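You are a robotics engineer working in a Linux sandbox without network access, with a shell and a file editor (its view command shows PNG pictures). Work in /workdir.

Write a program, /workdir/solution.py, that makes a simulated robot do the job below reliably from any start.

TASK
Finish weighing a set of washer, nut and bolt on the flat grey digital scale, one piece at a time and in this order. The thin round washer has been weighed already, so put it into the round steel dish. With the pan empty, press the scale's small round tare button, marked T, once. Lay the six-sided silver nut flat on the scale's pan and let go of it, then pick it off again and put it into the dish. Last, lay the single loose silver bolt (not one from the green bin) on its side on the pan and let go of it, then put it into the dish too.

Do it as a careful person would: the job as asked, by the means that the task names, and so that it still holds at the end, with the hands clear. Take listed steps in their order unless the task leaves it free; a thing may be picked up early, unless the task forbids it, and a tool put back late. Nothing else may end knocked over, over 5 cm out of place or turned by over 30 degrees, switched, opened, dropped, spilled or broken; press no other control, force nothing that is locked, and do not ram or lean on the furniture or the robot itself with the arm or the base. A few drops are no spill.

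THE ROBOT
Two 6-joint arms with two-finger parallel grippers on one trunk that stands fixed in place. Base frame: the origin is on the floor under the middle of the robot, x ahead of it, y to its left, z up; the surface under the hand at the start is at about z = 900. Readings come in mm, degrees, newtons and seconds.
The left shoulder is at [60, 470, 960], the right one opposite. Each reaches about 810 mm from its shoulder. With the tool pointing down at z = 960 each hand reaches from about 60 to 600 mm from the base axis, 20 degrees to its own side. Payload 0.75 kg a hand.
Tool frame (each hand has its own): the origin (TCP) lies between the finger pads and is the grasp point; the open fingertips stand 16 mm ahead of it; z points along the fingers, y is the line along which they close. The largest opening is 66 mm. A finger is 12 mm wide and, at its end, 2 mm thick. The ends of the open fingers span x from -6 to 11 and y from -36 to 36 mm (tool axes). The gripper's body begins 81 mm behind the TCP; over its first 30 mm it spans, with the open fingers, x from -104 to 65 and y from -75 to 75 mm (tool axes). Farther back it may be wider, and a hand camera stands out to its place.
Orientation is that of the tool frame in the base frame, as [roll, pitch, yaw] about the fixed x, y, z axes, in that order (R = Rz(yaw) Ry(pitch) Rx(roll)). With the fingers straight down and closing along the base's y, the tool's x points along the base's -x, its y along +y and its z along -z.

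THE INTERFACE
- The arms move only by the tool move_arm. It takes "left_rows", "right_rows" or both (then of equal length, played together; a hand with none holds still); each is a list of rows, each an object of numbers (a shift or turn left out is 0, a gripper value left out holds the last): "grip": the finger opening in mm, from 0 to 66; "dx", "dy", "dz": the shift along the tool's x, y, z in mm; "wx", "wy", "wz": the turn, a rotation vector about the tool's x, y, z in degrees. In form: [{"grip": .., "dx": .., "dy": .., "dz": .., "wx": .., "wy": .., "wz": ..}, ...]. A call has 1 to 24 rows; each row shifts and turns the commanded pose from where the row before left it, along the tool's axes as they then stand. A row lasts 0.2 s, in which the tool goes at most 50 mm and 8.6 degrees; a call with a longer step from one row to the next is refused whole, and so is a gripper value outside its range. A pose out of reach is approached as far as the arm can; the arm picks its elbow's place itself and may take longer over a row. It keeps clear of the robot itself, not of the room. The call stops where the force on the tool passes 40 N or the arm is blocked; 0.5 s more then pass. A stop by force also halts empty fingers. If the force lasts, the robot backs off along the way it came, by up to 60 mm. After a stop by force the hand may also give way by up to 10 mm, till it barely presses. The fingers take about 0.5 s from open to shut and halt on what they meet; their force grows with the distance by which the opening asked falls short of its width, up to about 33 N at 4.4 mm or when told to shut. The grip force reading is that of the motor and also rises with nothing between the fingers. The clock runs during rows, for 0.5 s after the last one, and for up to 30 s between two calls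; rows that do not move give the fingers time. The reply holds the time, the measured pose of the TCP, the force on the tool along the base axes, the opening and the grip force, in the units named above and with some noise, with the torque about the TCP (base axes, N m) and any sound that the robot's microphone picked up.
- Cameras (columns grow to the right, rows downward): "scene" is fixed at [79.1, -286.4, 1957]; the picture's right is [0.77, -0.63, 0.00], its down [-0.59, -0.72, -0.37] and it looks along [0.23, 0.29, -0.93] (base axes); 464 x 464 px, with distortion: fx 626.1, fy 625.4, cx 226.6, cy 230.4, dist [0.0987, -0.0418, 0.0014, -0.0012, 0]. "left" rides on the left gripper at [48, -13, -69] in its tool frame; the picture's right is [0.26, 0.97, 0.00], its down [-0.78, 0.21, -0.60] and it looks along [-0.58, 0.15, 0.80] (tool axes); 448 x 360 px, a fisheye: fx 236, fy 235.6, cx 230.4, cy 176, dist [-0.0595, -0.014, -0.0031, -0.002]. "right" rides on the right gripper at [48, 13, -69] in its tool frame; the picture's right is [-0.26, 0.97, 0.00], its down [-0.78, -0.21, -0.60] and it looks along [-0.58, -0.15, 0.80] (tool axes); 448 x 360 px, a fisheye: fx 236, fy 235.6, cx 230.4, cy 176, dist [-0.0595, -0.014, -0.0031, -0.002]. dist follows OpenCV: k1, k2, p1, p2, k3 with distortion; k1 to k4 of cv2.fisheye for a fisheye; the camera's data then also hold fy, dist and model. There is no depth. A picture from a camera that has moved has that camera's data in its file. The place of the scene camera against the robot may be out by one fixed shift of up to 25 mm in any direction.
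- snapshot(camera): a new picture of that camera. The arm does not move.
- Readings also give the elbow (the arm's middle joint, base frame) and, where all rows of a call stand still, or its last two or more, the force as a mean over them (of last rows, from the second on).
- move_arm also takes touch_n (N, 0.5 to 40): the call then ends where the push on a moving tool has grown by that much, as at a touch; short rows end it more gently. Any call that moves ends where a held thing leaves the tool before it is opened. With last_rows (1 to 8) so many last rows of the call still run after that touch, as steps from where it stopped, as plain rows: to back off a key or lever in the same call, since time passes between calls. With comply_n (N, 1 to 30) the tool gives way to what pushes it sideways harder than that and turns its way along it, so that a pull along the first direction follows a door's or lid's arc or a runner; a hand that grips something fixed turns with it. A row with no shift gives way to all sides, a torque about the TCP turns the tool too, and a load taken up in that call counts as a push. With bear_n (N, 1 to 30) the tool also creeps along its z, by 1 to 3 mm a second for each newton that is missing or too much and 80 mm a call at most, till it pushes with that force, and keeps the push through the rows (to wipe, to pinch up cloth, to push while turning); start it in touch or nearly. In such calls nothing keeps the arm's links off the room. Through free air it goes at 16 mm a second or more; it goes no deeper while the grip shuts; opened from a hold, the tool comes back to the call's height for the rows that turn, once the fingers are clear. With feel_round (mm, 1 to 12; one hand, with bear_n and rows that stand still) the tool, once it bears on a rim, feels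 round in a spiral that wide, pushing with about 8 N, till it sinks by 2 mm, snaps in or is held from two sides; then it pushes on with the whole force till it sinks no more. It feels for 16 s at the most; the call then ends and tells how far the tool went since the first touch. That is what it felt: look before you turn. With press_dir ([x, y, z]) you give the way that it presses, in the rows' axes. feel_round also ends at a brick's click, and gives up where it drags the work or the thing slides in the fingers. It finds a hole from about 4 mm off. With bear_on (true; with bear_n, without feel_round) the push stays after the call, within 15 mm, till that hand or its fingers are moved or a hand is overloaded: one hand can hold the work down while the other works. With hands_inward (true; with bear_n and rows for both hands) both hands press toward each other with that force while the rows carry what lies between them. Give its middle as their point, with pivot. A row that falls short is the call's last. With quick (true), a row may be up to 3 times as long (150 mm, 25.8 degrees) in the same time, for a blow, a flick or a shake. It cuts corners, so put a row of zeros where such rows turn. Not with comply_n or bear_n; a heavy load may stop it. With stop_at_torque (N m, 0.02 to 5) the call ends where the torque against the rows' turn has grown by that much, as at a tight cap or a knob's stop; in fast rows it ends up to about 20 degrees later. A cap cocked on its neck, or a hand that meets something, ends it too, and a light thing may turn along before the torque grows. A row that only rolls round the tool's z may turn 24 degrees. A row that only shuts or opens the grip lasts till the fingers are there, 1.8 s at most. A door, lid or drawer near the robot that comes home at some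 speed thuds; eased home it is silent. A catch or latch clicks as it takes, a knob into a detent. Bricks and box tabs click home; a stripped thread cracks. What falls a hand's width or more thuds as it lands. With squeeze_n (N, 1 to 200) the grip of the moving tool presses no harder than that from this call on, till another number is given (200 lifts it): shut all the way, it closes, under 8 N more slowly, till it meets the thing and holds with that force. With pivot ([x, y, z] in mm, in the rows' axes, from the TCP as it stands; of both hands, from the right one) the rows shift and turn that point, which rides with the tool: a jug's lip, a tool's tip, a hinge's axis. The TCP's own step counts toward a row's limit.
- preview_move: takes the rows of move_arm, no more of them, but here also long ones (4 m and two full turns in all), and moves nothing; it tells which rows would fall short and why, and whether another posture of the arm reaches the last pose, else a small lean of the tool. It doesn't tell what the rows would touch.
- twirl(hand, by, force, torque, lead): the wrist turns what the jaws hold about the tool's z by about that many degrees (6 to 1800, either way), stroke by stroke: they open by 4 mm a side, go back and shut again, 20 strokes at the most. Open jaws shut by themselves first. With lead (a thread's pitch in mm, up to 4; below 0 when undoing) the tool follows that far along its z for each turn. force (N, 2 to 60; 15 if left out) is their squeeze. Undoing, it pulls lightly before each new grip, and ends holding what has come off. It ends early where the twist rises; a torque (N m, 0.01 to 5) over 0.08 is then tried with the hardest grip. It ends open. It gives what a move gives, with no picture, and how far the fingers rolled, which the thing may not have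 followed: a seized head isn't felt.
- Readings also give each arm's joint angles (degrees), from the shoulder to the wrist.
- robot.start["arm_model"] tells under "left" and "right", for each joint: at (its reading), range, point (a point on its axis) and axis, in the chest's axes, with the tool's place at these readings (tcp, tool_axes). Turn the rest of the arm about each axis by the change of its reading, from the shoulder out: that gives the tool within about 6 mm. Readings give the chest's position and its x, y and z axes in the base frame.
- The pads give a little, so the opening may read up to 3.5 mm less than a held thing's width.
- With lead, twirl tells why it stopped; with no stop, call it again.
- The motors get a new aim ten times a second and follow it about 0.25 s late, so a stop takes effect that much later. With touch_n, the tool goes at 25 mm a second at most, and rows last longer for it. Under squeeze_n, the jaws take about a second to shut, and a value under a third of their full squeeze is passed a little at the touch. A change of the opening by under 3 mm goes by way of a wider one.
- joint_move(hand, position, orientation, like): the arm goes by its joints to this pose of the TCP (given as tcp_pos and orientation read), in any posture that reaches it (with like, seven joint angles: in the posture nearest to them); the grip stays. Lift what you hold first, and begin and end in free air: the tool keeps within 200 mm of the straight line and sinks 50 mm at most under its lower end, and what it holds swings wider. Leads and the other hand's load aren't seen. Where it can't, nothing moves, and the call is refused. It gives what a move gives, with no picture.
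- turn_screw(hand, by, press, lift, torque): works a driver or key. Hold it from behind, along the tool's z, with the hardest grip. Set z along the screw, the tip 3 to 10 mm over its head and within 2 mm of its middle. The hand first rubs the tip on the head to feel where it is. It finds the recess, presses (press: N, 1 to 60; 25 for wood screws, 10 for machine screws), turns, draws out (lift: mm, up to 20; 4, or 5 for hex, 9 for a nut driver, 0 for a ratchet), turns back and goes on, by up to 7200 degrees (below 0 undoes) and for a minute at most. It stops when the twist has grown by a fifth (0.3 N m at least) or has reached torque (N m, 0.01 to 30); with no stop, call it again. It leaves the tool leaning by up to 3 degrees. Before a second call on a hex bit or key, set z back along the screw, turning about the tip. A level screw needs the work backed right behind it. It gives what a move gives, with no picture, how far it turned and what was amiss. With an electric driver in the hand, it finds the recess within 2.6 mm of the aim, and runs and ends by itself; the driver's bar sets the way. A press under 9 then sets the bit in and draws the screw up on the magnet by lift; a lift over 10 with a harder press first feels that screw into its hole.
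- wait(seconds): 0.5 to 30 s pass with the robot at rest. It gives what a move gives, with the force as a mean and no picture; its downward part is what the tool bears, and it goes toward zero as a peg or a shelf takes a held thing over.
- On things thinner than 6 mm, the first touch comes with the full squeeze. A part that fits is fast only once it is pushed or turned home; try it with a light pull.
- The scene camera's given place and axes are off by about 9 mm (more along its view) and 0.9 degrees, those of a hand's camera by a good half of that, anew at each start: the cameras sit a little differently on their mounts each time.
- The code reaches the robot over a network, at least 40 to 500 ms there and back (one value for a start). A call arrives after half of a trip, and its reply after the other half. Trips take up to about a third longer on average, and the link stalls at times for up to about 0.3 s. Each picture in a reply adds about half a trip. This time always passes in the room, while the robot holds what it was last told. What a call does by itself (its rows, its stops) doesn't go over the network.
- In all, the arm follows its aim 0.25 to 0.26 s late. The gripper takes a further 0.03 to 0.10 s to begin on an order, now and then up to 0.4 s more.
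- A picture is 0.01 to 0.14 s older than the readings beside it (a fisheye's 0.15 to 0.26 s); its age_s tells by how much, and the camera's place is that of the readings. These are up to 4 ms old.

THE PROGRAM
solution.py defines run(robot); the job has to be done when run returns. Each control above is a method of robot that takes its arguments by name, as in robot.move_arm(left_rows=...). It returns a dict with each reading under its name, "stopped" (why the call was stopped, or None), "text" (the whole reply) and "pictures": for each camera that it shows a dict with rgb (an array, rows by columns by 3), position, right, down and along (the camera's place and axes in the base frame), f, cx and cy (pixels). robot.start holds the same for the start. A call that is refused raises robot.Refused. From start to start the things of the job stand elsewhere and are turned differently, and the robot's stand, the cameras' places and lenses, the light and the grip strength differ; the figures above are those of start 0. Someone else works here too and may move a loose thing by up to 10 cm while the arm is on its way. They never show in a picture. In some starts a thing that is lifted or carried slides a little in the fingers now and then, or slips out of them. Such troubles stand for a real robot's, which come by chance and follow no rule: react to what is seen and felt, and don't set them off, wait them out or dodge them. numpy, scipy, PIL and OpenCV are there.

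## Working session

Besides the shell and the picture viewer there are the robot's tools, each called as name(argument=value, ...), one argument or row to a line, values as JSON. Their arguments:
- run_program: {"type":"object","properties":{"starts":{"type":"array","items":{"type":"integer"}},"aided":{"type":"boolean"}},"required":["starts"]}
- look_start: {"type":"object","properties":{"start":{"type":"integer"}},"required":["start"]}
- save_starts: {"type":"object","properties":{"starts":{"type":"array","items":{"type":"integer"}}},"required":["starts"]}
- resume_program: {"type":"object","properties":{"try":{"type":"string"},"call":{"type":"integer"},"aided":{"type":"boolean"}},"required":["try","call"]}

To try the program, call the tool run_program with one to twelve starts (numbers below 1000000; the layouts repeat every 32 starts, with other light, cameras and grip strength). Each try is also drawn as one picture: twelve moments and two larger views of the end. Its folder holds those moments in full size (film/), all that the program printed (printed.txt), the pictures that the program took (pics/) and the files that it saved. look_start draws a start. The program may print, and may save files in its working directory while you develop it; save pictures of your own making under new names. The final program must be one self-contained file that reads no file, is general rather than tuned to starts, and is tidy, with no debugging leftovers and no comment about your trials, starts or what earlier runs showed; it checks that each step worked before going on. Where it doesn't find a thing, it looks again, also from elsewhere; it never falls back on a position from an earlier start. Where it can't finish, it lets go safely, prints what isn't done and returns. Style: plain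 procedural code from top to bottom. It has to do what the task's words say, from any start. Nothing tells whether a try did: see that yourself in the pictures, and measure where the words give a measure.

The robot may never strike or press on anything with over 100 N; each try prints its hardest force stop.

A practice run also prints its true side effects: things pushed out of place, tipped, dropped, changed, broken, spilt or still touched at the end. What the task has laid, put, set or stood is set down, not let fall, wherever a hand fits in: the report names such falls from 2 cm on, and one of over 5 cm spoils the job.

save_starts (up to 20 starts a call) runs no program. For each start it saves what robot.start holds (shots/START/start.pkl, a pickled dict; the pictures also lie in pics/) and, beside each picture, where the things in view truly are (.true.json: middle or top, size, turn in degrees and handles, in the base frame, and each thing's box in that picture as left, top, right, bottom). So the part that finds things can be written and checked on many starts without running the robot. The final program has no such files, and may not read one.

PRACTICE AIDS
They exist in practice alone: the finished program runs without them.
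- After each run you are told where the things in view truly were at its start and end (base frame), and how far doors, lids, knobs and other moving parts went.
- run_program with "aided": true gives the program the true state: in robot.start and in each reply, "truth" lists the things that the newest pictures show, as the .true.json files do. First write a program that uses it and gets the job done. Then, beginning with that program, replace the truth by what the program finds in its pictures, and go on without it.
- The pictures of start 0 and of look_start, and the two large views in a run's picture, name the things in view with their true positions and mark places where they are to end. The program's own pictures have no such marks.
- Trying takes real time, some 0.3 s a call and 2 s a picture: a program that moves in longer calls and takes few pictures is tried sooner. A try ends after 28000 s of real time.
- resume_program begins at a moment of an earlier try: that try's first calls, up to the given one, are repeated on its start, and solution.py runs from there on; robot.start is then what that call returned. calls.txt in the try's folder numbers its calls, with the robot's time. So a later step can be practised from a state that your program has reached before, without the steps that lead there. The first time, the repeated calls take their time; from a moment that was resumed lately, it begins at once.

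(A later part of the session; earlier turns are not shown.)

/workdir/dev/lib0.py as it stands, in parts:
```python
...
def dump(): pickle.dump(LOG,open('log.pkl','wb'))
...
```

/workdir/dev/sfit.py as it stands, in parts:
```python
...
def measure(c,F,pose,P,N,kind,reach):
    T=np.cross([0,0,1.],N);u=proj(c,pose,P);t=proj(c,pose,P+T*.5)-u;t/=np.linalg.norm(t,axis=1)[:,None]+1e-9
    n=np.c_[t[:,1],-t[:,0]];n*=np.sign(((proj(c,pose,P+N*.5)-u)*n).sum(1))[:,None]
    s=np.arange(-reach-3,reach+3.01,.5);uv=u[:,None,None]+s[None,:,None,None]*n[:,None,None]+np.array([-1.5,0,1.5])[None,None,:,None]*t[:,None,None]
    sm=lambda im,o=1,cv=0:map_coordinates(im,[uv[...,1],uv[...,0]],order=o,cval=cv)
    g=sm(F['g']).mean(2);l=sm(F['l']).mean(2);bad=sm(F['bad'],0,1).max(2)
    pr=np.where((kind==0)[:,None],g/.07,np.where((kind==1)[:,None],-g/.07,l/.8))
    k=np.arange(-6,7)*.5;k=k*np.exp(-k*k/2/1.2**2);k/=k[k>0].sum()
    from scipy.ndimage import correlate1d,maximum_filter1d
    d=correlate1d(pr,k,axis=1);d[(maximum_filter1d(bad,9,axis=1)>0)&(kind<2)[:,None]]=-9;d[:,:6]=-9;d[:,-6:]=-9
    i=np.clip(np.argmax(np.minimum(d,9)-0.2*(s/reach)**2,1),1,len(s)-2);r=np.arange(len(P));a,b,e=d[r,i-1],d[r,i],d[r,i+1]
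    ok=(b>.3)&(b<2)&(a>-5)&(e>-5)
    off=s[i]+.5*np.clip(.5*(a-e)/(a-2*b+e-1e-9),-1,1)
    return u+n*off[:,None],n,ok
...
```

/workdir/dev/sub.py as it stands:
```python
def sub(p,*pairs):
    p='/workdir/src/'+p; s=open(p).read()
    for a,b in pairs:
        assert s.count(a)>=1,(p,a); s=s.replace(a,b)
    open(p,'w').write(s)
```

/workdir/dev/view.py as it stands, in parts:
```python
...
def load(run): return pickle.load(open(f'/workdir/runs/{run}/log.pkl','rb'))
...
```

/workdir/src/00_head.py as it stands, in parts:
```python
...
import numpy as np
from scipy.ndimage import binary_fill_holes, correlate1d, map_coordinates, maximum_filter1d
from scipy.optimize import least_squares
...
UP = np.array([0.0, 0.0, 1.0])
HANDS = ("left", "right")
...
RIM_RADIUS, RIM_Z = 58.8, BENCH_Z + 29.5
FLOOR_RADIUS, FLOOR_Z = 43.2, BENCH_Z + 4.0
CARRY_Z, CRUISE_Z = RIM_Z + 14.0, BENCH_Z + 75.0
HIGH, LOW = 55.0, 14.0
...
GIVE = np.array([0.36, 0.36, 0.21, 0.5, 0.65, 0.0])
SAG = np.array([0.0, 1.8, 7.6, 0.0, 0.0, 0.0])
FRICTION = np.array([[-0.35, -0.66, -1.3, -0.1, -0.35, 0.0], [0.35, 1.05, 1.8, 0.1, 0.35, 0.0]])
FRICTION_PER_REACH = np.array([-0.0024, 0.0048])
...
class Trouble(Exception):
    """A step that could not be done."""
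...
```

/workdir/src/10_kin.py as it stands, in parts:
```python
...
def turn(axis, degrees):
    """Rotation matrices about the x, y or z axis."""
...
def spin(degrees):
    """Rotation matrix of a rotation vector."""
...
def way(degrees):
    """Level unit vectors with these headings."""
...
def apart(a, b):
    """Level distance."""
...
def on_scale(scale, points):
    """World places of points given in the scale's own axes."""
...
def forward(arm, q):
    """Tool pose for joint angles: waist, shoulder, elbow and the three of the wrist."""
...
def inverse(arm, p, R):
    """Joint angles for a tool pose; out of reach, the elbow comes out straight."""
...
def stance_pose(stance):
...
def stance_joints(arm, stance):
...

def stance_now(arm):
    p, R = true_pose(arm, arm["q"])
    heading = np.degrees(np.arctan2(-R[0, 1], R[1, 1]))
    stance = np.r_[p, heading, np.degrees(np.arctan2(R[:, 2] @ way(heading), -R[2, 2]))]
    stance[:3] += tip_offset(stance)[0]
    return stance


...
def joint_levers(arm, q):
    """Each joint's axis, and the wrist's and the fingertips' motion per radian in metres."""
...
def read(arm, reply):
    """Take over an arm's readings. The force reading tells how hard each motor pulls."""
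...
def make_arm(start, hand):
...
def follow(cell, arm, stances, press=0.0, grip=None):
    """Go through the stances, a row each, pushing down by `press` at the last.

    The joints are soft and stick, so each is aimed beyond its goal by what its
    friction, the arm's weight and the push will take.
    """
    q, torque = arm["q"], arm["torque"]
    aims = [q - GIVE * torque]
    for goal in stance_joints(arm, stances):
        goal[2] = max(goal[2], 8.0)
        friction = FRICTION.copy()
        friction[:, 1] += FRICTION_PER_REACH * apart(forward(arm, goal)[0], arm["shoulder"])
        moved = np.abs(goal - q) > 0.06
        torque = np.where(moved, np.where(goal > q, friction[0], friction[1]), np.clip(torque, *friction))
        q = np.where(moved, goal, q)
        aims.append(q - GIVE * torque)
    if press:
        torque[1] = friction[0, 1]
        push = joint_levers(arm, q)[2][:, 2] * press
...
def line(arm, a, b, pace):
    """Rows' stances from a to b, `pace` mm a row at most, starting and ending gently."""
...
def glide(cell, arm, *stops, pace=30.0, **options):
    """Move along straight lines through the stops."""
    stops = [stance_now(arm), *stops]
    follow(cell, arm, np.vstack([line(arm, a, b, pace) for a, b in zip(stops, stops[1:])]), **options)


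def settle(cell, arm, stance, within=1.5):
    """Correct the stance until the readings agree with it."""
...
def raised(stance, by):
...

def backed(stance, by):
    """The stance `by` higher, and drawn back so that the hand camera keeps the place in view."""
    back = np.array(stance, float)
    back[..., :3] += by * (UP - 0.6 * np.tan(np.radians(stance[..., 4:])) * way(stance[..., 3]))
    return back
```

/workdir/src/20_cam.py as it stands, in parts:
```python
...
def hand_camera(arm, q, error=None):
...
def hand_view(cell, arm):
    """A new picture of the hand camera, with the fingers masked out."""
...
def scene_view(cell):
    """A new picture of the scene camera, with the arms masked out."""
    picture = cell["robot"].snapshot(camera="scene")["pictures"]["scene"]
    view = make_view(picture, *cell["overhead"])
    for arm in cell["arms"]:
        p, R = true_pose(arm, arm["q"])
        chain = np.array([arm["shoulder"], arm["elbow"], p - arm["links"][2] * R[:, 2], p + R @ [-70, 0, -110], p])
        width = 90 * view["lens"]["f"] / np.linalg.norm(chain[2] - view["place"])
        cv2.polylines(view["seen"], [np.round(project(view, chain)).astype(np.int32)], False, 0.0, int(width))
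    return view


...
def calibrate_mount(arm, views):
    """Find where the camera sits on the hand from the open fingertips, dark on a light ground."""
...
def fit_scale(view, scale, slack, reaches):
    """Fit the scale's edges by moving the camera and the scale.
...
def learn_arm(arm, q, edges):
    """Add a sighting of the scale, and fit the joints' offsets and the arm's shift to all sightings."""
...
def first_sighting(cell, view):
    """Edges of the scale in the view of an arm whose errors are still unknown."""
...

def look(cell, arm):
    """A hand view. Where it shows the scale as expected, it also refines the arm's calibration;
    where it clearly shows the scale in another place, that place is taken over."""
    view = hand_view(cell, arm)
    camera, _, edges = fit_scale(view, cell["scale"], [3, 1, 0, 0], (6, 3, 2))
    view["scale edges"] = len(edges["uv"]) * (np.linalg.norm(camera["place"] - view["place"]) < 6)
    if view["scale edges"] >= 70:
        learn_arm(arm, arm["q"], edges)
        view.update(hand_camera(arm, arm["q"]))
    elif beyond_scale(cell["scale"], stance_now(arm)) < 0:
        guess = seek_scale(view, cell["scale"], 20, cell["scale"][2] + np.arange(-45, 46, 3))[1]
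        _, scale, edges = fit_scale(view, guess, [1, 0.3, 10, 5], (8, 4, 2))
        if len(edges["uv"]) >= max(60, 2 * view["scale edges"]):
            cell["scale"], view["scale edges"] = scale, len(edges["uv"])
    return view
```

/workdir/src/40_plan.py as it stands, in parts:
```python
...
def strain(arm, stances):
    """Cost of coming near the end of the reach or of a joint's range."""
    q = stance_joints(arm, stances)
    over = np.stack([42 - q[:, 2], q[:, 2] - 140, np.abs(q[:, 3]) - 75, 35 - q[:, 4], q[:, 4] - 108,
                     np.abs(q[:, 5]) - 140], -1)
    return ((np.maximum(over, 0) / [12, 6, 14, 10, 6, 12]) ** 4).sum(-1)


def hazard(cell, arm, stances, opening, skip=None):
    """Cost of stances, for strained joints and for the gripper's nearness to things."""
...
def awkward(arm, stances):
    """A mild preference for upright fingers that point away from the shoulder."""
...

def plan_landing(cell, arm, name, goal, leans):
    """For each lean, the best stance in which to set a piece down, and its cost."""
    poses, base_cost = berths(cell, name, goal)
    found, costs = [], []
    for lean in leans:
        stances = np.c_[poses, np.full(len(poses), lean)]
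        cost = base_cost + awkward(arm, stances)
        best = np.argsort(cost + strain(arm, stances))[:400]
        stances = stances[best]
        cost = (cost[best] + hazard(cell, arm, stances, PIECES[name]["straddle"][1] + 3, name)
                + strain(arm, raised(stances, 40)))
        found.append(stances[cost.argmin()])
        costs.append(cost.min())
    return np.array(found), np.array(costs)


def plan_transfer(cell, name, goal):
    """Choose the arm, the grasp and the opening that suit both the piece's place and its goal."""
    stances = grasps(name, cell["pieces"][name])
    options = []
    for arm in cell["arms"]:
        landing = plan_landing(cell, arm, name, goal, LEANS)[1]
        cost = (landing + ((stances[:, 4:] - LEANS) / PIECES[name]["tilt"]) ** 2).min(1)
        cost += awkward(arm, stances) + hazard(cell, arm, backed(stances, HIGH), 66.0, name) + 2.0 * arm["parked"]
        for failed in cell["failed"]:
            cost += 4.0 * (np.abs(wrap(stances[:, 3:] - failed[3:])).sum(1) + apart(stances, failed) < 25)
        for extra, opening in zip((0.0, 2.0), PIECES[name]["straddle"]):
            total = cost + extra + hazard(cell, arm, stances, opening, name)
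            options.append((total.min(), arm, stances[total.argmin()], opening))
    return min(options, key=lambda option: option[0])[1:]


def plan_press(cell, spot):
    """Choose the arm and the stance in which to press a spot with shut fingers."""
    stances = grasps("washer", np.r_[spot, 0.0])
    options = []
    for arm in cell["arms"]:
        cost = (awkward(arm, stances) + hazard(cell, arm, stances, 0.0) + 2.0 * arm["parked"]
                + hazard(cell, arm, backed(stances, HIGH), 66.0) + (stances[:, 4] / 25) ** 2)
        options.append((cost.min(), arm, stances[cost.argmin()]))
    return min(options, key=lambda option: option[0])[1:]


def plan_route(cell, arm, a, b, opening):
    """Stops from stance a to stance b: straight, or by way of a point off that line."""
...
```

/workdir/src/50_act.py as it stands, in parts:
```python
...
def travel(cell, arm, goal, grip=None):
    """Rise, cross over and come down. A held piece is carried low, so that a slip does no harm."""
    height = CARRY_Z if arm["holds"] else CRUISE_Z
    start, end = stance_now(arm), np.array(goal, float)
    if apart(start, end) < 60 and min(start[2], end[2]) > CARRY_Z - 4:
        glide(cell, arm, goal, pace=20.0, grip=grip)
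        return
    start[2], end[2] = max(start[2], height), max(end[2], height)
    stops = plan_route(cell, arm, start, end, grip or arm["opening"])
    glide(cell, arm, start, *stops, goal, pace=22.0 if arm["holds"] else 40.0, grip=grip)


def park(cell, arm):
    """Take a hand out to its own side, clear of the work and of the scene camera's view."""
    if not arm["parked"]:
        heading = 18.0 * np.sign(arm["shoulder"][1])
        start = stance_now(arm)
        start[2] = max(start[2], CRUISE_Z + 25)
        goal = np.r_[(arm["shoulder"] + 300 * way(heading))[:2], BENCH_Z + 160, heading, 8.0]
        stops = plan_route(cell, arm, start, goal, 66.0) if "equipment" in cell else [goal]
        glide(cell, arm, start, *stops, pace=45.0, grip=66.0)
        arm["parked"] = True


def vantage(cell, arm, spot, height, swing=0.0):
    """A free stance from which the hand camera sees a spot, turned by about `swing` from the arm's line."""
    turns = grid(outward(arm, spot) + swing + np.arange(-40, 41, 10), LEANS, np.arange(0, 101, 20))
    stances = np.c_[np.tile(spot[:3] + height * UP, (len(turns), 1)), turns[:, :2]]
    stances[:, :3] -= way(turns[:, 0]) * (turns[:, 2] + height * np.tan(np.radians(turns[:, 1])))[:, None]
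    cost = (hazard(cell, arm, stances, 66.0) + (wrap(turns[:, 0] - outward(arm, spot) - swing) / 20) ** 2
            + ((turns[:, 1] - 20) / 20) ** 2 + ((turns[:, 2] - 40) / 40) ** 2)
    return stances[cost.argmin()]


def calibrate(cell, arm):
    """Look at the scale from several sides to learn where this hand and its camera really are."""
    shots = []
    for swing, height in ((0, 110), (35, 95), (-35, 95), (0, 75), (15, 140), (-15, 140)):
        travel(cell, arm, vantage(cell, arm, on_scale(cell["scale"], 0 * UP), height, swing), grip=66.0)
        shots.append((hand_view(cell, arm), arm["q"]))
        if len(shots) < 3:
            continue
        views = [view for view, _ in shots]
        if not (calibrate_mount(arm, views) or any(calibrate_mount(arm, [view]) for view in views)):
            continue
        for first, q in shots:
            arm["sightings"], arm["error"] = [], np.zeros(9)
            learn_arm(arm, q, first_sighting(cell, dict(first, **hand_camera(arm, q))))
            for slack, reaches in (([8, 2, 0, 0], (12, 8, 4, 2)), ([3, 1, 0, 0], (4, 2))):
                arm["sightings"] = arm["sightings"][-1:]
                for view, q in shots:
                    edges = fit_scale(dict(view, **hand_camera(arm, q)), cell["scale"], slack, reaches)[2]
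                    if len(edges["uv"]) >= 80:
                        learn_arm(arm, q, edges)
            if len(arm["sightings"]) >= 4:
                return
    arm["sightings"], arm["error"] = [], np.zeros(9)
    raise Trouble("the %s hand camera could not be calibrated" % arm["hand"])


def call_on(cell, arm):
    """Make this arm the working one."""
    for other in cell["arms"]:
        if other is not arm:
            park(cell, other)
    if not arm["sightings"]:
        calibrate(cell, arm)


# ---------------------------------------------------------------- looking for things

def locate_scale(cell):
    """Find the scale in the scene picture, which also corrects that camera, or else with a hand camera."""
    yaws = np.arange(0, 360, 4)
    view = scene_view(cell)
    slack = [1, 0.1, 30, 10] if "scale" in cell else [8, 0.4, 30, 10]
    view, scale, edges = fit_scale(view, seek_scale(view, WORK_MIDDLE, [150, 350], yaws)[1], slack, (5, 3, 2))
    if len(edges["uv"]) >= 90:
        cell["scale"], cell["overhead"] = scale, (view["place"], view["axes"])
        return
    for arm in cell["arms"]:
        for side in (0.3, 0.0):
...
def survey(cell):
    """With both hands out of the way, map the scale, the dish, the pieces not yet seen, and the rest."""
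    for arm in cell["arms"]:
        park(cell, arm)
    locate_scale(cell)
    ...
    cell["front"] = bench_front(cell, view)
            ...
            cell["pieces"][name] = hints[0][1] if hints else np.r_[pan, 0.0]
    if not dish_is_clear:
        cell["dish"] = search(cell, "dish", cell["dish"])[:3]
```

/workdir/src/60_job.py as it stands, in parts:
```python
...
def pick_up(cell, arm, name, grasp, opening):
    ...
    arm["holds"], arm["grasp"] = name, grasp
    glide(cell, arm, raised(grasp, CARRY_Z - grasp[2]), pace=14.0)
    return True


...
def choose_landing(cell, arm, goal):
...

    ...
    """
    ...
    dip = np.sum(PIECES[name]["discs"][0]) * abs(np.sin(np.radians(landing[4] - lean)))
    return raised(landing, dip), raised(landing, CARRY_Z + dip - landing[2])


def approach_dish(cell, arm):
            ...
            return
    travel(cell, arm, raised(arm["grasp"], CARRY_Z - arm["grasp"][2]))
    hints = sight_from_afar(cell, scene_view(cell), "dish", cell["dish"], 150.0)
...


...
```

```bash
cd /workdir/dev; cat load.py; cat > t30.py <<'E'
from data import *
np.set_printoptions(linewidth=200,suppress=True,precision=2)
rows=[]
for run in sorted(glob.glob('/workdir/runs/01[12]_*')):
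    run=os.path.basename(run);L=load(run)
    arms={h:make_arm(L[0][1],h) for h in HANDS}
    rec={h:[] for h in HANDS}
    for name,r,k in L[1:]:
        if name=='snapshot' and k['state']:
            for h in HANDS: arms[h]['error']=k['state']['arms'][h]['error']
        if name=='move_arm':
            h=[x for x in k['args']][0][:-5]; a=arms[h]; q0=a['q'].copy(); t0=a['torque'].copy(); read(a,r)
            if 'goal' in k and not k['press'] and not r['stopped'] and np.linalg.norm(k['off'][:3])<30:
                g=stance_joints(a,k['goal'])
                rec[h].append(np.r_[a['q']-g,a['torque'],a['q']-q0,apart(forward(a,g)[0],a['shoulder']),k['off'][2],bool(k['held']),t0,g])
    for h in HANDS:
        X=np.array(rec[h]); 
        if len(X)<8: continue
        s=run+' '+h[0]
        for j in (1,2):
            for sg in (1,-1):
                m=(X[:,12+j]*sg>1)&(X[:,6+j]*sg<0)
                fr=FRICTION[0 if sg>0 else 1,j]+(j==1)*FRICTION_PER_REACH[0 if sg>0 else 1]*X[m,18] if j==1 else FRICTION[0 if sg>0 else 1,j]
                s+=' | j%d%+d n%2d tq/fr %.2f±%.2f err %+.2f±%.2f'%(j,sg,m.sum(),np.median(X[m,6+j]/fr),np.std(X[m,6+j]/fr),np.median(X[m,j]),np.std(X[m,j])) if m.sum() else ''
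        print(s); rows.append(X)
pickle.dump(rows,open('../tmp/moves.pkl','wb'))
E
python3 t30.py
```

```text
import glob,pickle,json,os,sys,time
_src=''.join(open(f).read() for f in sorted(glob.glob('/workdir/src/*.py')))
exec(compile(_src,'core','exec'))
from view import sheet,load
np.set_printoptions(suppress=True,linewidth=200,precision=2)
def shots():
    for i in sorted(int(os.path.basename(p)) for p in glob.glob('/workdir/shots/*')):
        r=pickle.load(open(f'/workdir/shots/{i}/start.pkl','rb'));th={}
        for c in['scene','left','right']:
            for t in json.load(open(f'/workdir/shots/{i}/pics/000_{c}.true.json'))['things']: th.setdefault(t['name'],t)
        yield i,r,th
011_start0 l | j1+1 n 4 tq/fr 0.86±0.18 err +0.12±1.65 | j1-1 n 2 tq/fr 1.04±0.11 err +0.24±0.52 | j2+1 n 2 tq/fr 1.52±0.07 err -0.59±0.70 | j2-1 n 4 tq/fr 1.30±0.08 err -1.67±2.53
011_start0 r | j1+1 n27 tq/fr 1.15±0.25 err -0.23±0.47 | j1-1 n18 tq/fr 1.11±0.11 err +0.11±0.32 | j2+1 n22 tq/fr 1.38±0.34 err -0.31±0.84 | j2-1 n19 tq/fr 1.24±0.30 err +0.41±0.53
011_start2 l | j1+1 n11 tq/fr 1.06±0.14 err -0.13±1.38 | j1-1 n 6 tq/fr 1.04±0.12 err +0.31±0.50 | j2+1 n 7 tq/fr 1.55±0.18 err +0.06±0.52 | j2-1 n 8 tq/fr 1.34±0.22 err +0.05±1.06
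011_start2 r | j1+1 n14 tq/fr 1.09±0.18 err -0.19±0.44 | j1-1 n 9 tq/fr 1.05±0.09 err +0.23±0.48 | j2+1 n10 tq/fr 1.77±0.31 err -0.52±0.55 | j2-1 n11 tq/fr 1.32±0.32 err +0.94±1.19
012_start67 r | j1+1 n17 tq/fr 1.10±0.29 err -0.25±0.56 | j1-1 n14 tq/fr 1.05±0.06 err +0.10±0.25 | j2+1 n19 tq/fr 1.40±0.15 err -0.06±1.16 | j2-1 n18 tq/fr 1.21±0.28 err -0.46±1.04
012_start68 r | j1+1 n19 tq/fr 1.00±0.18 err -0.14±0.64 | j1-1 n11 tq/fr 1.06±0.08 err +0.20±0.32 | j2+1 n17 tq/fr 1.53±0.35 err +0.03±0.74 | j2-1 n19 tq/fr 1.39±0.24 err -0.12±0.84
012_start70 l | j1+1 n 8 tq/fr 0.91±0.21 err -0.12±0.48 | j1-1 n 6 tq/fr 1.16±0.08 err +0.79±0.63 | j2+1 n 6 tq/fr 1.64±0.19 err +0.21±1.12 | j2-1 n 9 tq/fr 1.36±0.18 err -0.21±1.58
012_start70 r | j1+1 n11 tq/fr 1.08±0.17 err -0.02±1.49 | j1-1 n 9 tq/fr 0.98±0.09 err +0.41±0.52 | j2+1 n11 tq/fr 1.35±0.13 err -0.23±0.65 | j2-1 n10 tq/fr 1.01±0.20 err +0.01±2.80
012_start74 r | j1+1 n20 tq/fr 1.13±0.21 err -0.20±0.39 | j1-1 n16 tq/fr 1.07±0.13 err +0.00±0.35 | j2+1 n19 tq/fr 1.68±0.18 err -0.32±1.73 | j2-1 n23 tq/fr 1.49±0.33 err +0.17±1.00
012_start75 r | j1+1 n25 tq/fr 1.01±0.29 err -0.18±0.62 | j1-1 n12 tq/fr 1.17±0.11 err +0.45±0.36 | j2+1 n17 tq/fr 1.73±0.31 err -0.47±0.67 | j2-1 n25 tq/fr 1.41±0.46 err +0.18±1.45
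012_start77 l | j1+1 n 1 tq/fr 1.07±0.00 err +0.53±0.00 | j1-1 n 1 tq/fr 1.02±0.00 err +0.68±0.00 | j2-1 n 2 tq/fr 0.84±0.00 err -0.78±0.13
012_start77 r | j1+1 n14 tq/fr 1.23±0.16 err -0.27±0.46 | j1-1 n10 tq/fr 1.18±0.33 err +0.24±0.93 | j2+1 n13 tq/fr 1.63±0.28 err -0.30±1.04 | j2-1 n14 tq/fr 1.32±0.38 err +0.03±1.16
012_start78 l | j1+1 n 8 tq/fr 0.85±0.20 err -0.08±0.26 | j1-1 n 4 tq/fr 1.09±0.05 err +0.02±0.14 | j2+1 n 6 tq/fr 1.62±0.43 err -0.12±0.91 | j2-1 n 8 tq/fr 1.18±0.27 err +0.40±1.10
012_start78 r | j1+1 n14 tq/fr 1.15±0.19 err -0.28±1.00 | j1-1 n10 tq/fr 1.17±0.13 err +0.30±0.23 | j2+1 n11 tq/fr 1.50±0.32 err -0.08±0.51 | j2-1 n15 tq/fr 1.27±0.25 err +0.34±1.95
012_start79 l | j1+1 n10 tq/fr 1.13±0.19 err -0.07±0.50 | j1-1 n 5 tq/fr 1.18±0.07 err +0.24±0.37 | j2+1 n 7 tq/fr 1.31±0.25 err -0.54±2.14 | j2-1 n 8 tq/fr 1.13±0.23 err +0.44±1.05
012_start79 r | j1+1 n12 tq/fr 1.19±0.20 err -0.00±0.97 | j1-1 n 7 tq/fr 1.06±0.08 err +0.17±0.31 | j2+1 n 9 tq/fr 1.36±0.39 err -0.31±0.59 | j2-1 n 8 tq/fr 1.05±0.35 err +0.00±1.23
```

```bash
cd /workdir/dev; cat > t31.py <<'E'
from data import *
np.set_printoptions(linewidth=200,suppress=True,precision=2)
out=[]
for run in sorted(glob.glob('/workdir/runs/01[012]_*')):
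    run=os.path.basename(run);L=load(run)
    arms={h:make_arm(L[0][1],h) for h in HANDS}
    def est(a):
        aim=a['q']-GIVE*a['torque']; return aim+SAG*joint_levers(a,aim)[1][:,2]
    cmd={h:forward(arms[h],est(arms[h])) for h in HANDS}
    dead=set()
    for name,r,k in L[1:]:
        if name=='move_arm' and 'args' in k:
            h=[x for x in k['args']][0][:-5]; a=arms[h]; q0=a['q'].copy(); read(a,r)
            if r['stopped']: dead.add(h)
            if h in dead: continue
            p,R=cmd[h]
            for row in k['args'][h+'_rows']:
                p=p+R@[row.get(x,0) for x in('dx','dy','dz')]; R=R@spin([row.get(x,0) for x in('wx','wy','wz')])
            cmd[h]=p,R
            qc=inverse(a,p,R)
            out.append((run,h,k['n'],qc,a['q'].copy(),a['torque'].copy(),est(a),p-forward(a,est(a))[0],q0))
pickle.dump(out,open('../tmp/cmd.pkl','wb'))
for o in out:
    if o[0]=='012_start74' and o[2]<70: print(o[1][0],o[2],o[3]-o[6],o[7])
E
python3 t31.py
```

```text
l 1 [ 0.35 -0.27  3.34 -1.45 -1.71  0.33] [ -3.24  -4.3  -17.11]
r 2 [-0.37 -0.03  1.42  1.82 -0.39 -0.34] [-1.46  5.   -8.06]
r 5 [-0.26 -0.42  0.12  0.33 -0.12 -0.16] [ 0.19 -1.32  2.79]
r 6 [-0.26 -0.33  0.16  0.34 -0.03 -0.16] [-0.01 -1.46  1.67]
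r 8 [-0.   -0.43  0.2   1.05 -0.11 -0.43] [-2.31  1.71  2.67]
r 10 [-0.02  0.02 -0.44 -0.29  0.22  0.28] [ 1.4  -0.1   2.64]
r 12 [ 0.05 -0.05 -0.46  0.04  0.27 -0.14] [0.72 0.91 3.14]
r 14 [ 0.12  0.02 -1.28  0.59  0.48 -0.93] [1.68 3.57 7.52]
r 16 [ 0.14 -0.31 -1.28  0.65  0.56 -0.86] [ 1.9   3.57 10.69]
r 18 [ 0.28 -0.6  -0.97  1.35  0.74 -1.28] [-0.44  3.73 10.44]
r 19 [ 0.12 -0.57 -0.74  1.04  0.4  -0.83] [0.25 2.65 9.3 ]
r 20 [-0.19 -0.43 -1.07  1.43  0.73 -1.48] [ 1.55 -0.09  9.39]
r 21 [ 0.26 -0.04  0.05 -0.38 -0.34  0.27] [-0.37  1.13  0.49]
r 23 [ 0.05 -0.27 -0.48 -0.42  0.18  0.32] [1.36 1.11 5.02]
r 24 [ 0.08 -0.24 -0.4  -0.11 -0.01 -0.13] [0.96 2.05 4.44]
r 25 [ 0.3  -0.21 -0.78 -1.05  0.44  1.08] [1.28 2.74 5.73]
r 26 [ 0.28 -0.13 -0.25 -0.96 -0.43  1.1 ] [1.2  2.39 3.29]
r 27 [-0.04 -0.32  0.19 -0.34 -0.21  0.26] [ 0.62 -1.02  1.5 ]
r 30 [-0.11  0.84 -2.76 -0.31  1.63  0.01] [3.49 0.9  7.01]
r 32 [-0.09  0.62 -3.15 -0.    1.56 -0.21] [ 3.77  3.17 11.59]
r 34 [ 0.15  0.79 -3.05 -0.07  1.78  0.01] [1.22 3.7  8.98]
r 35 [ 0.03  0.83 -4.17 -0.01  3.    0.05] [ 2.78  3.87 14.28]
r 36 [ 0.01  1.6  -4.52 -0.18  2.58  0.08] [2.61 2.43 8.91]
r 37 [-0.18 -0.29  0.74  0.98 -0.44 -0.56] [-2.83  0.82 -2.09]
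r 39 [ 0.21  0.06 -0.5   1.09  0.37 -0.41] [-0.45  4.68  2.37]
r 40 [ 0.51  0.21 -0.28  0.75 -0.02  0.06] [-0.91  5.3   0.47]
r 42 [ 0.57 -0.36 -0.04  0.78 -0.22  0.58] [-1.64  5.38  2.61]
r 44 [ 0.38 -0.5  -0.43  1.02  0.11 -0.08] [0.04 5.71 5.33]
r 45 [ 0.31 -0.69 -0.46  0.82 -0.1  -0.15] [1.42 5.28 6.61]
r 46 [ 0.2   0.16  0.47  0.74 -0.59  0.07] [-1.63  2.95 -3.  ]
r 47 [ 0.11  0.51 -2.02 -0.05  1.41  0.34] [1.54 2.58 6.18]
r 49 [ 0.04  0.89 -2.54  0.29  1.65  0.09] [1.98 3.45 5.38]
r 50 [ 0.12  0.17 -2.05  0.41  1.64 -0.15] [0.22 3.48 9.39]
r 51 [ 0.13  0.32 -1.83  0.32  1.13  0.1 ] [1.07 4.02 6.93]
r 52 [ 0.07  0.38 -1.79  0.34  1.02  0.07] [1.58 3.76 6.18]
r 53 [-0.07  0.37 -1.74  0.21  1.26  0.29] [0.96 0.87 6.04]
r 56 [-0.24 -0.07 -1.38  0.8   0.92 -0.24] [0.88 1.37 8.52]
r 58 [ 0.01 -0.21 -1.26  0.46  0.91  0.27] [0.56 2.62 8.89]
r 60 [-0.09 -0.33 -1.72  0.58  1.3  -0.25] [ 1.78  2.97 12.39]
r 61 [ 0.01 -0.37 -1.41  0.6   1.06  0.04] [ 0.75  3.35 11.2 ]
r 62 [ 0.05  0.29 -1.66  0.43  1.05  0.01] [0.81 3.17 6.68]
r 63 [ 0.29 -0.3  -0.52 -0.46  0.2   0.58] [0.38 1.79 5.12]
r 65 [ 0.01  0.18 -0.58  0.11  0.34 -0.13] [0.74 1.52 1.74]
r 66 [ 0.03 -0.38 -0.79  0.1   0.72 -0.22] [0.83 1.88 6.79]
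r 67 [ 0.06 -0.44 -0.28 -0.03 -0.2  -0.35] [1.16 2.07 5.12]
r 68 [ 0.1  -0.26 -0.65 -0.35  0.36  0.21] [1.62 1.76 5.38]
r 69 [-0.03 -0.02 -0.29 -0.09  0.29  0.04] [ 0.57 -0.09  1.61]
```

```bash
cd /workdir/dev; cat > t32.py <<'E'
from data import *
np.set_printoptions(linewidth=200,suppress=True,precision=2)
D=pickle.load(open('../tmp/cmd.pkl','rb'))
L=load('012_start74');A={h:make_arm(L[0][1],h) for h in HANDS}
print(A['left']['links'])
keys=sorted({(o[0],o[1]) for o in D})
def feats(o):
    a=A[o[1]];q=o[4];t=o[5]
    c1=np.cos(np.radians(q[1]));c2=np.cos(np.radians(q[1]+q[2]));R=forward(a,q)[1]
    c3=R[:,2]@way(q[0]); cx=R[:,0]@way(q[0])
    return np.r_[t[1],t[2],t[4],c1,c2,c3,cx,np.sin(np.radians(q[1])),np.sin(np.radians(q[1]+q[2])),1]
D=[o for o in D if o[4][2]>30 and abs(o[7]).max()<30]
X=np.array([feats(o) for o in D]);Y=np.array([o[3]-o[4] for o in D]);Z=np.array([o[7] for o in D])
K=np.array([keys.index((o[0],o[1])) for o in D])
same=K[1:]==K[:-1]
print('now: z step error',np.diff(Z[:,2])[same].std(),len(D))
for k,key in enumerate(keys):
    m=K==k
    if m.sum()>25:
        q2=np.array([o[4][2] for o in D])[m]
        print(key,m.sum(),'z dev',Z[m,2].mean().round(1),Z[m,2].std().round(1),'slope per 10deg elbow',(10*np.polyfit(q2,Z[m,2],1)[0]).round(2))
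for j in (1,2,4):
    for cols in ([0,1,2,3,4,5,6,7,8],[0,1,2,3,4],[[0,0,1,0,2][j],3,4]):
        Xc=np.c_[X[:,cols],np.eye(len(keys))[K]]
        w=np.linalg.lstsq(Xc,Y[:,j],rcond=None)[0];print(j,cols,w[:len(cols)],(Y[:,j]-Xc@w).std().round(2))
E
python3 t32.py
```

```text
[305.86 300.02 199.72]
now: z step error 4.980544661478229 1065
('010_start32', 'right') 61 z dev 3.4 5.1 slope per 10deg elbow -1.35
('010_start34', 'left') 65 z dev 5.4 4.9 slope per 10deg elbow -1.43
('010_start36', 'right') 61 z dev 3.0 5.1 slope per 10deg elbow -1.54
('010_start37', 'left') 30 z dev -1.0 6.6 slope per 10deg elbow -1.21
('010_start37', 'right') 43 z dev 7.6 4.9 slope per 10deg elbow -1.53
('010_start38', 'left') 29 z dev 3.0 6.6 slope per 10deg elbow -2.43
('010_start38', 'right') 41 z dev 2.3 5.2 slope per 10deg elbow -1.54
('010_start39', 'left') 29 z dev 4.3 7.7 slope per 10deg elbow -4.03
('010_start39', 'right') 41 z dev 0.6 5.4 slope per 10deg elbow -1.31
('011_start0', 'right') 89 z dev -11.1 5.6 slope per 10deg elbow -0.26
('011_start2', 'right') 46 z dev 1.0 5.8 slope per 10deg elbow -1.44
('012_start67', 'right') 66 z dev 7.2 5.1 slope per 10deg elbow -1.58
('012_start68', 'right') 70 z dev 3.5 5.1 slope per 10deg elbow -1.48
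('012_start70', 'left') 37 z dev 3.0 6.5 slope per 10deg elbow -2.15
('012_start70', 'right') 41 z dev 1.8 6.3 slope per 10deg elbow -1.55
('012_start74', 'right') 76 z dev 5.8 4.3 slope per 10deg elbow -1.16
('012_start75', 'right') 46 z dev 4.7 5.2 slope per 10deg elbow -1.37
('012_start78', 'left') 28 z dev 0.1 6.6 slope per 10deg elbow -1.52
('012_start78', 'right') 44 z dev 4.0 4.3 slope per 10deg elbow -1.1
('012_start79', 'left') 34 z dev 1.5 6.9 slope per 10deg elbow -1.97
('012_start79', 'right') 40 z dev 2.4 6.7 slope per 10deg elbow -2.31
1 [0, 1, 2, 3, 4, 5, 6, 7, 8] [-0.36  0.06 -0.14 -0.87 -6.29 -0.15 -0.09  2.41 -1.21] 0.31
1 [0, 1, 2, 3, 4] [-0.38  0.07 -0.16  0.05  0.74] 0.34
1 [0, 3, 4] [-0.35 -0.13  2.84] 0.38
2 [0, 1, 2, 3, 4, 5, 6, 7, 8] [ 0.01 -0.21 -0.05 -2.63  9.77 -0.07 -0.24 -3.94  2.19] 0.69
2 [0, 1, 2, 3, 4] [ 0.04 -0.23 -0.03 -4.27 -1.55] 0.73
2 [1, 3, 4] [-0.21 -4.29 -1.62] 0.74
4 [0, 1, 2, 3, 4, 5, 6, 7, 8] [-0.01 -0.02 -0.53  1.39 -3.98  0.    0.04  2.22 -1.26] 0.4
4 [0, 1, 2, 3, 4] [-0.03 -0.   -0.55  2.29  2.69] 0.42
4 [2, 3, 4] [-0.44  2.35  2.51] 0.43
```

```bash
cd /workdir/dev; cat > t33.py <<'E'
from data import *
np.set_printoptions(linewidth=200,suppress=True,precision=2)
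R_=[]
for run in sorted(glob.glob('/workdir/runs/01[012]_*')):
    run=os.path.basename(run);L=load(run)
    arms={h:make_arm(L[0][1],h) for h in HANDS}; first={h:True for h in HANDS}; mid=None
    for name,r,k in L[1:]:
        if name=='move_arm' and 'args' in k:
            h=[x for x in k['args']][0][:-5]; a=arms[h]; 
            if mid is None: q0=a['q'].copy(); t0=a['torque'].copy()
            read(a,r)
            mid=None if ('goal' in k or len(k['args'][h+'_rows'])<24) else 1
            if 'goal' in k:
                if not first[h] and not k['press'] and not r['stopped'] and np.linalg.norm(k['off'][:3])<30 and min(q0[2],a['q'][2])>35:
                    R_.append((run,h,k['tag'],q0,t0,a['q'].copy(),a['torque'].copy(),k['off'],k['goal'],bool(k['held'])))
                first[h]=False
pickle.dump(R_,open('../tmp/off.pkl','wb'))
A={h:make_arm(L[0][1],h) for h in HANDS}
def f(a,q):
    p,R=forward(a,q); w=p-a['links'][2]*R[:,2]-a['shoulder']
    return np.r_[np.hypot(*w[:2])/100,apart(p,a['shoulder'])/100,p[2]/100,q[2]/10,R[:,2]@way(q[0]),R[:,0]@way(q[0]),(np.hypot(*w[:2])/100)**2,np.cos(np.radians(q[1])),np.cos(np.radians(q[1]+q[2]))]
def tq(a,q,t): return -(np.radians(GIVE*t)*joint_levers(a,q)[2][:,2]*1000)[[1,2,4]]
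X=np.array([np.r_[f(A[o[1]],o[5])-f(A[o[1]],o[3]),tq(A[o[1]],o[3],o[4]),tq(A[o[1]],o[5],o[6]),1] for o in R_]);Y=np.array([o[7][2] for o in R_])
print(len(Y),Y.mean(),Y.std())
for cols in ([0],[1],[3],[0,2],[0,1,2],[0,2,6],[7,8],list(range(9)),[0,2,9,10,11],[0,2,9,10,11,12,13,14,15],list(range(16))):
    w=np.linalg.lstsq(X[:,cols],Y,rcond=None)[0];print(cols,w,(Y-X[:,cols]@w).std().round(2))
E
python3 t33.py
```

```text
744 0.21353475134095753 4.164524498768135
[0] [-2.29] 3.81
[1] [-1.98] 3.82
[3] [0.73] 3.94
[0, 2] [-2.05  1.  ] 3.8
[0, 1, 2] [-1.61 -0.42  0.95] 3.79
[0, 2, 6] [-5.8   0.77  0.46] 3.78
[7, 8] [-7.29  1.02] 3.8
[0, 1, 2, 3, 4, 5, 6, 7, 8] [  6034.2       1.1      -8.22     -5.86      7.48      7.28     -2.41 -18458.68 -18080.45] 3.7
[0, 2, 9, 10, 11] [-2.25  0.53  0.01 -0.15  2.3 ] 3.67
[0, 2, 9, 10, 11, 12, 13, 14, 15] [-2.24  2.09 -0.   -0.17  2.16 -0.09  0.13  2.23  0.26] 3.53
[0, 1, 2, 3, 4, 5, 6, 7, 8, 9, 10, 11, 12, 13, 14, 15] [ 2050.19    -4.75    -2.94    -3.29    15.57     6.21    -1.78 -6248.61 -6111.89    -0.      -0.18     2.06    -0.1      0.12     2.08     0.26] 3.47
```

```bash
cd /workdir/dev; cp -r ../src ../tmp/src_v2; python3 - <<'E'
from sub import sub
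sub('00_head.py',("from scipy.ndimage import binary_fill_holes, correlate1d","from scipy.ndimage import correlate1d"),
 ("CARRY_Z, CRUISE_Z = RIM_Z + 14.0,","CARRY_Z, CRUISE_Z = RIM_Z + 12.0,"),
 ("SAG = np.array([0.0, 1.8, 7.6,","SAG = np.array([0.0, 3.2, 7.6,"))
sub('10_kin.py',
("""def stance_now(arm):""",'''def eased(arm, stances, bend):
    """The stances, drawn toward the shoulder as far as it takes to keep the elbow bent by that much."""
    a, b, c = arm["links"]
    p, R = stance_pose(stances)
    wrist = p - arm["error"][6:] - c * R[..., 2] - arm["shoulder"]
    farthest = np.sqrt(a * a + b * b + 2 * a * b * np.cos(np.radians(bend)) - wrist[..., 2:] ** 2)
    drawn = np.array(stances, float)
    drawn[..., :2] -= wrist[..., :2] * np.maximum(1 - farthest / apart(wrist, 0 * UP)[..., None], 0)
    return drawn


def stance_now(arm):'''),
("""    for goal in stance_joints(arm, stances):
        goal[2] = max(goal[2], 8.0)
""","""    for goal in stance_joints(arm, eased(arm, stances, 24.0)):
"""),
("""    follow(cell, arm, np.vstack([line(arm, a, b, pace) for a, b in zip(stops, stops[1:])]), **options)
""","""    follow(cell, arm, np.vstack([line(arm, a, b, pace) for a, b in zip(stops, stops[1:])]), **options)
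    if np.linalg.norm(stance_now(arm)[:3] - stops[-1][:3]) > 45:
        raise Trouble("the %s hand fell short of its goal" % arm["hand"])
"""),
("""def backed(stance, by):""",'''def lifted(stance):
    """The stance at the height at which pieces are carried."""
    return np.where(np.arange(5) == 2, CARRY_Z, stance)


def backed(stance, by):'''))
sub('40_plan.py',
('''    """Cost of coming near the end of the reach or of a joint's range."""
    q = stance_joints(arm, stances)
    over = np.stack([42 - q[:, 2], q[:, 2] - 140, np.abs(q[:, 3]) - 75, 35 - q[:, 4], q[:, 4] - 108,
                     np.abs(q[:, 5]) - 140], -1)
    return ((np.maximum(over, 0) / [12, 6, 14, 10, 6, 12]) ** 4).sum(-1)
''','''    """Cost of coming near the end of a joint's range. With a straight elbow, friction reads as a large force."""
    q = stance_joints(arm, stances)
    over = np.stack([(56 if arm["sightings"] else 72) - q[:, 2], q[:, 2] - 140, np.abs(q[:, 3]) - 75,
                     35 - q[:, 4], q[:, 4] - 108, np.abs(q[:, 5]) - 140], -1)
    return ((np.maximum(over, 0) / [11, 6, 14, 10, 6, 12]) ** 4).sum(-1)
'''),
("""                + strain(arm, raised(stances, 40)))""","""                + strain(arm, lifted(stances)))"""),
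("""def plan_landing(""",'''def ready_arms(cell):
    arms = [arm for arm in cell["arms"] if arm["sightings"]]
    if not arms:
        raise Trouble("neither hand camera could be calibrated")
    return arms


def plan_landing('''),
("""    options = []
    for arm in cell["arms"]:""","""    options = []
    for arm in ready_arms(cell):"""),
("""        cost += awkward(arm, stances) + hazard(cell, arm, backed(stances, HIGH), 66.0, name) + 2.0 * arm["parked"]
""","""        cost += awkward(arm, stances) + strain(arm, lifted(stances)) + 1.0 * arm["parked"]
        cost += hazard(cell, arm, backed(stances, HIGH), 66.0, name)
"""),
("""hazard(cell, arm, stances, 0.0) + 2.0 * arm["parked"]""","""hazard(cell, arm, stances, 0.0) + 1.0 * arm["parked"]"""))
sub('50_act.py',
("""    if apart(start, end) < 60 and min(start[2], end[2]) > CARRY_Z - 4:""","""    if apart(start, end) < 60 and min(start[2], end[2]) > CARRY_Z - 5:"""),
("""    start[2], end[2] = max(start[2], height), max(end[2], height)
    stops = plan_route(cell, arm, start, end, grip or arm["opening"])
""","""    start[2], end[2] = max(start[2], height - 3), max(end[2], height)
    if not arm["holds"]:
        start, end = eased(arm, start, 45.0), eased(arm, end, 45.0)
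    stops = plan_route(cell, arm, start, end, grip or arm["opening"])
"""),
("""        start = stance_now(arm)
        start[2] = max(start[2], CRUISE_Z + 25)
""","""        start = stance_now(arm)
        start = eased(arm, raised(start, max(CRUISE_Z + 25 - start[2], 0)), 45.0)
"""),
("LEANS, np.arange(0, 101, 20))","LEANS, np.arange(0, 161, 20))"),
("""    options = []
    for arm in cell["arms"]:""","""    options = []
    for arm in ready_arms(cell):"""),
("""    if not dish_is_clear:
""","""    for arm in cell["arms"]:
        if not arm["sightings"]:
            calibrate(cell, arm)
    if not dish_is_clear:
"""))
s=open('../src/50_act.py').read()
a=s.index('def calibrate(cell, arm):');b=s.index('# ---------------------------------------------------------------- looking for things')
s=s[:a]+'''def call_on(cell, arm):
    """Make room for this arm."""
    for other in cell["arms"]:
        if other is not arm:
            park(cell, other)


def calibrate(cell, arm):
    """Look at the scale from several sides to learn where this hand and its camera really are."""
    call_on(cell, arm)
    shots = []
    for swing, height in ((0, 110), (35, 95), (-35, 95), (0, 75), (15, 140), (-15, 140)):
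        travel(cell, arm, vantage(cell, arm, on_scale(cell["scale"], 0 * UP), height, swing), grip=66.0)
        shots.append((hand_view(cell, arm), arm["q"]))
        views = [view for view, _ in shots]
        if len(shots) >= 3 and (calibrate_mount(arm, views) or any(calibrate_mount(arm, [view]) for view in views)):
            if calibrate_joints(cell, arm, shots):
                return


'''+s[b:]
open('../src/50_act.py','w').write(s)
sub('20_cam.py',("""def look(cell, arm):""",'''def calibrate_joints(cell, arm, shots):
    """Fit an arm's errors to its views of the scale, starting from each in turn. Tells whether three agree."""
    for first, q in shots:
        learn_arm(arm, q, first_sighting(cell, dict(first, **hand_camera(arm, q))))
        for slack, reaches in (([8, 2, 0, 0], (12, 8, 4, 2)), ([3, 1, 0, 0], (4, 2))):
            arm["sightings"] = arm["sightings"][-1:]
            for view, q in shots:
                edges = fit_scale(dict(view, **hand_camera(arm, q)), cell["scale"], slack, reaches)[2]
                if len(edges["uv"]) >= 80:
                    learn_arm(arm, q, edges)
        if len(arm["sightings"]) >= 4:
            return True
        arm["sightings"], arm["error"] = [], np.zeros(9)
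    return False


def look(cell, arm):'''))
sub('60_job.py',
("glide(cell, arm, raised(grasp, CARRY_Z - grasp[2]), pace=14.0)","glide(cell, arm, raised(lifted(grasp), -4), pace=14.0)"),
("return raised(landing, dip), raised(landing, CARRY_Z + dip - landing[2])","return raised(landing, dip), raised(lifted(landing), dip)"),
("""raised(arm["grasp"], CARRY_Z - arm["grasp"][2])""","""lifted(arm["grasp"])"""))
E
cd /workdir; dev/build.sh dev/wrap.py
```

```text
1508 solution.py
```

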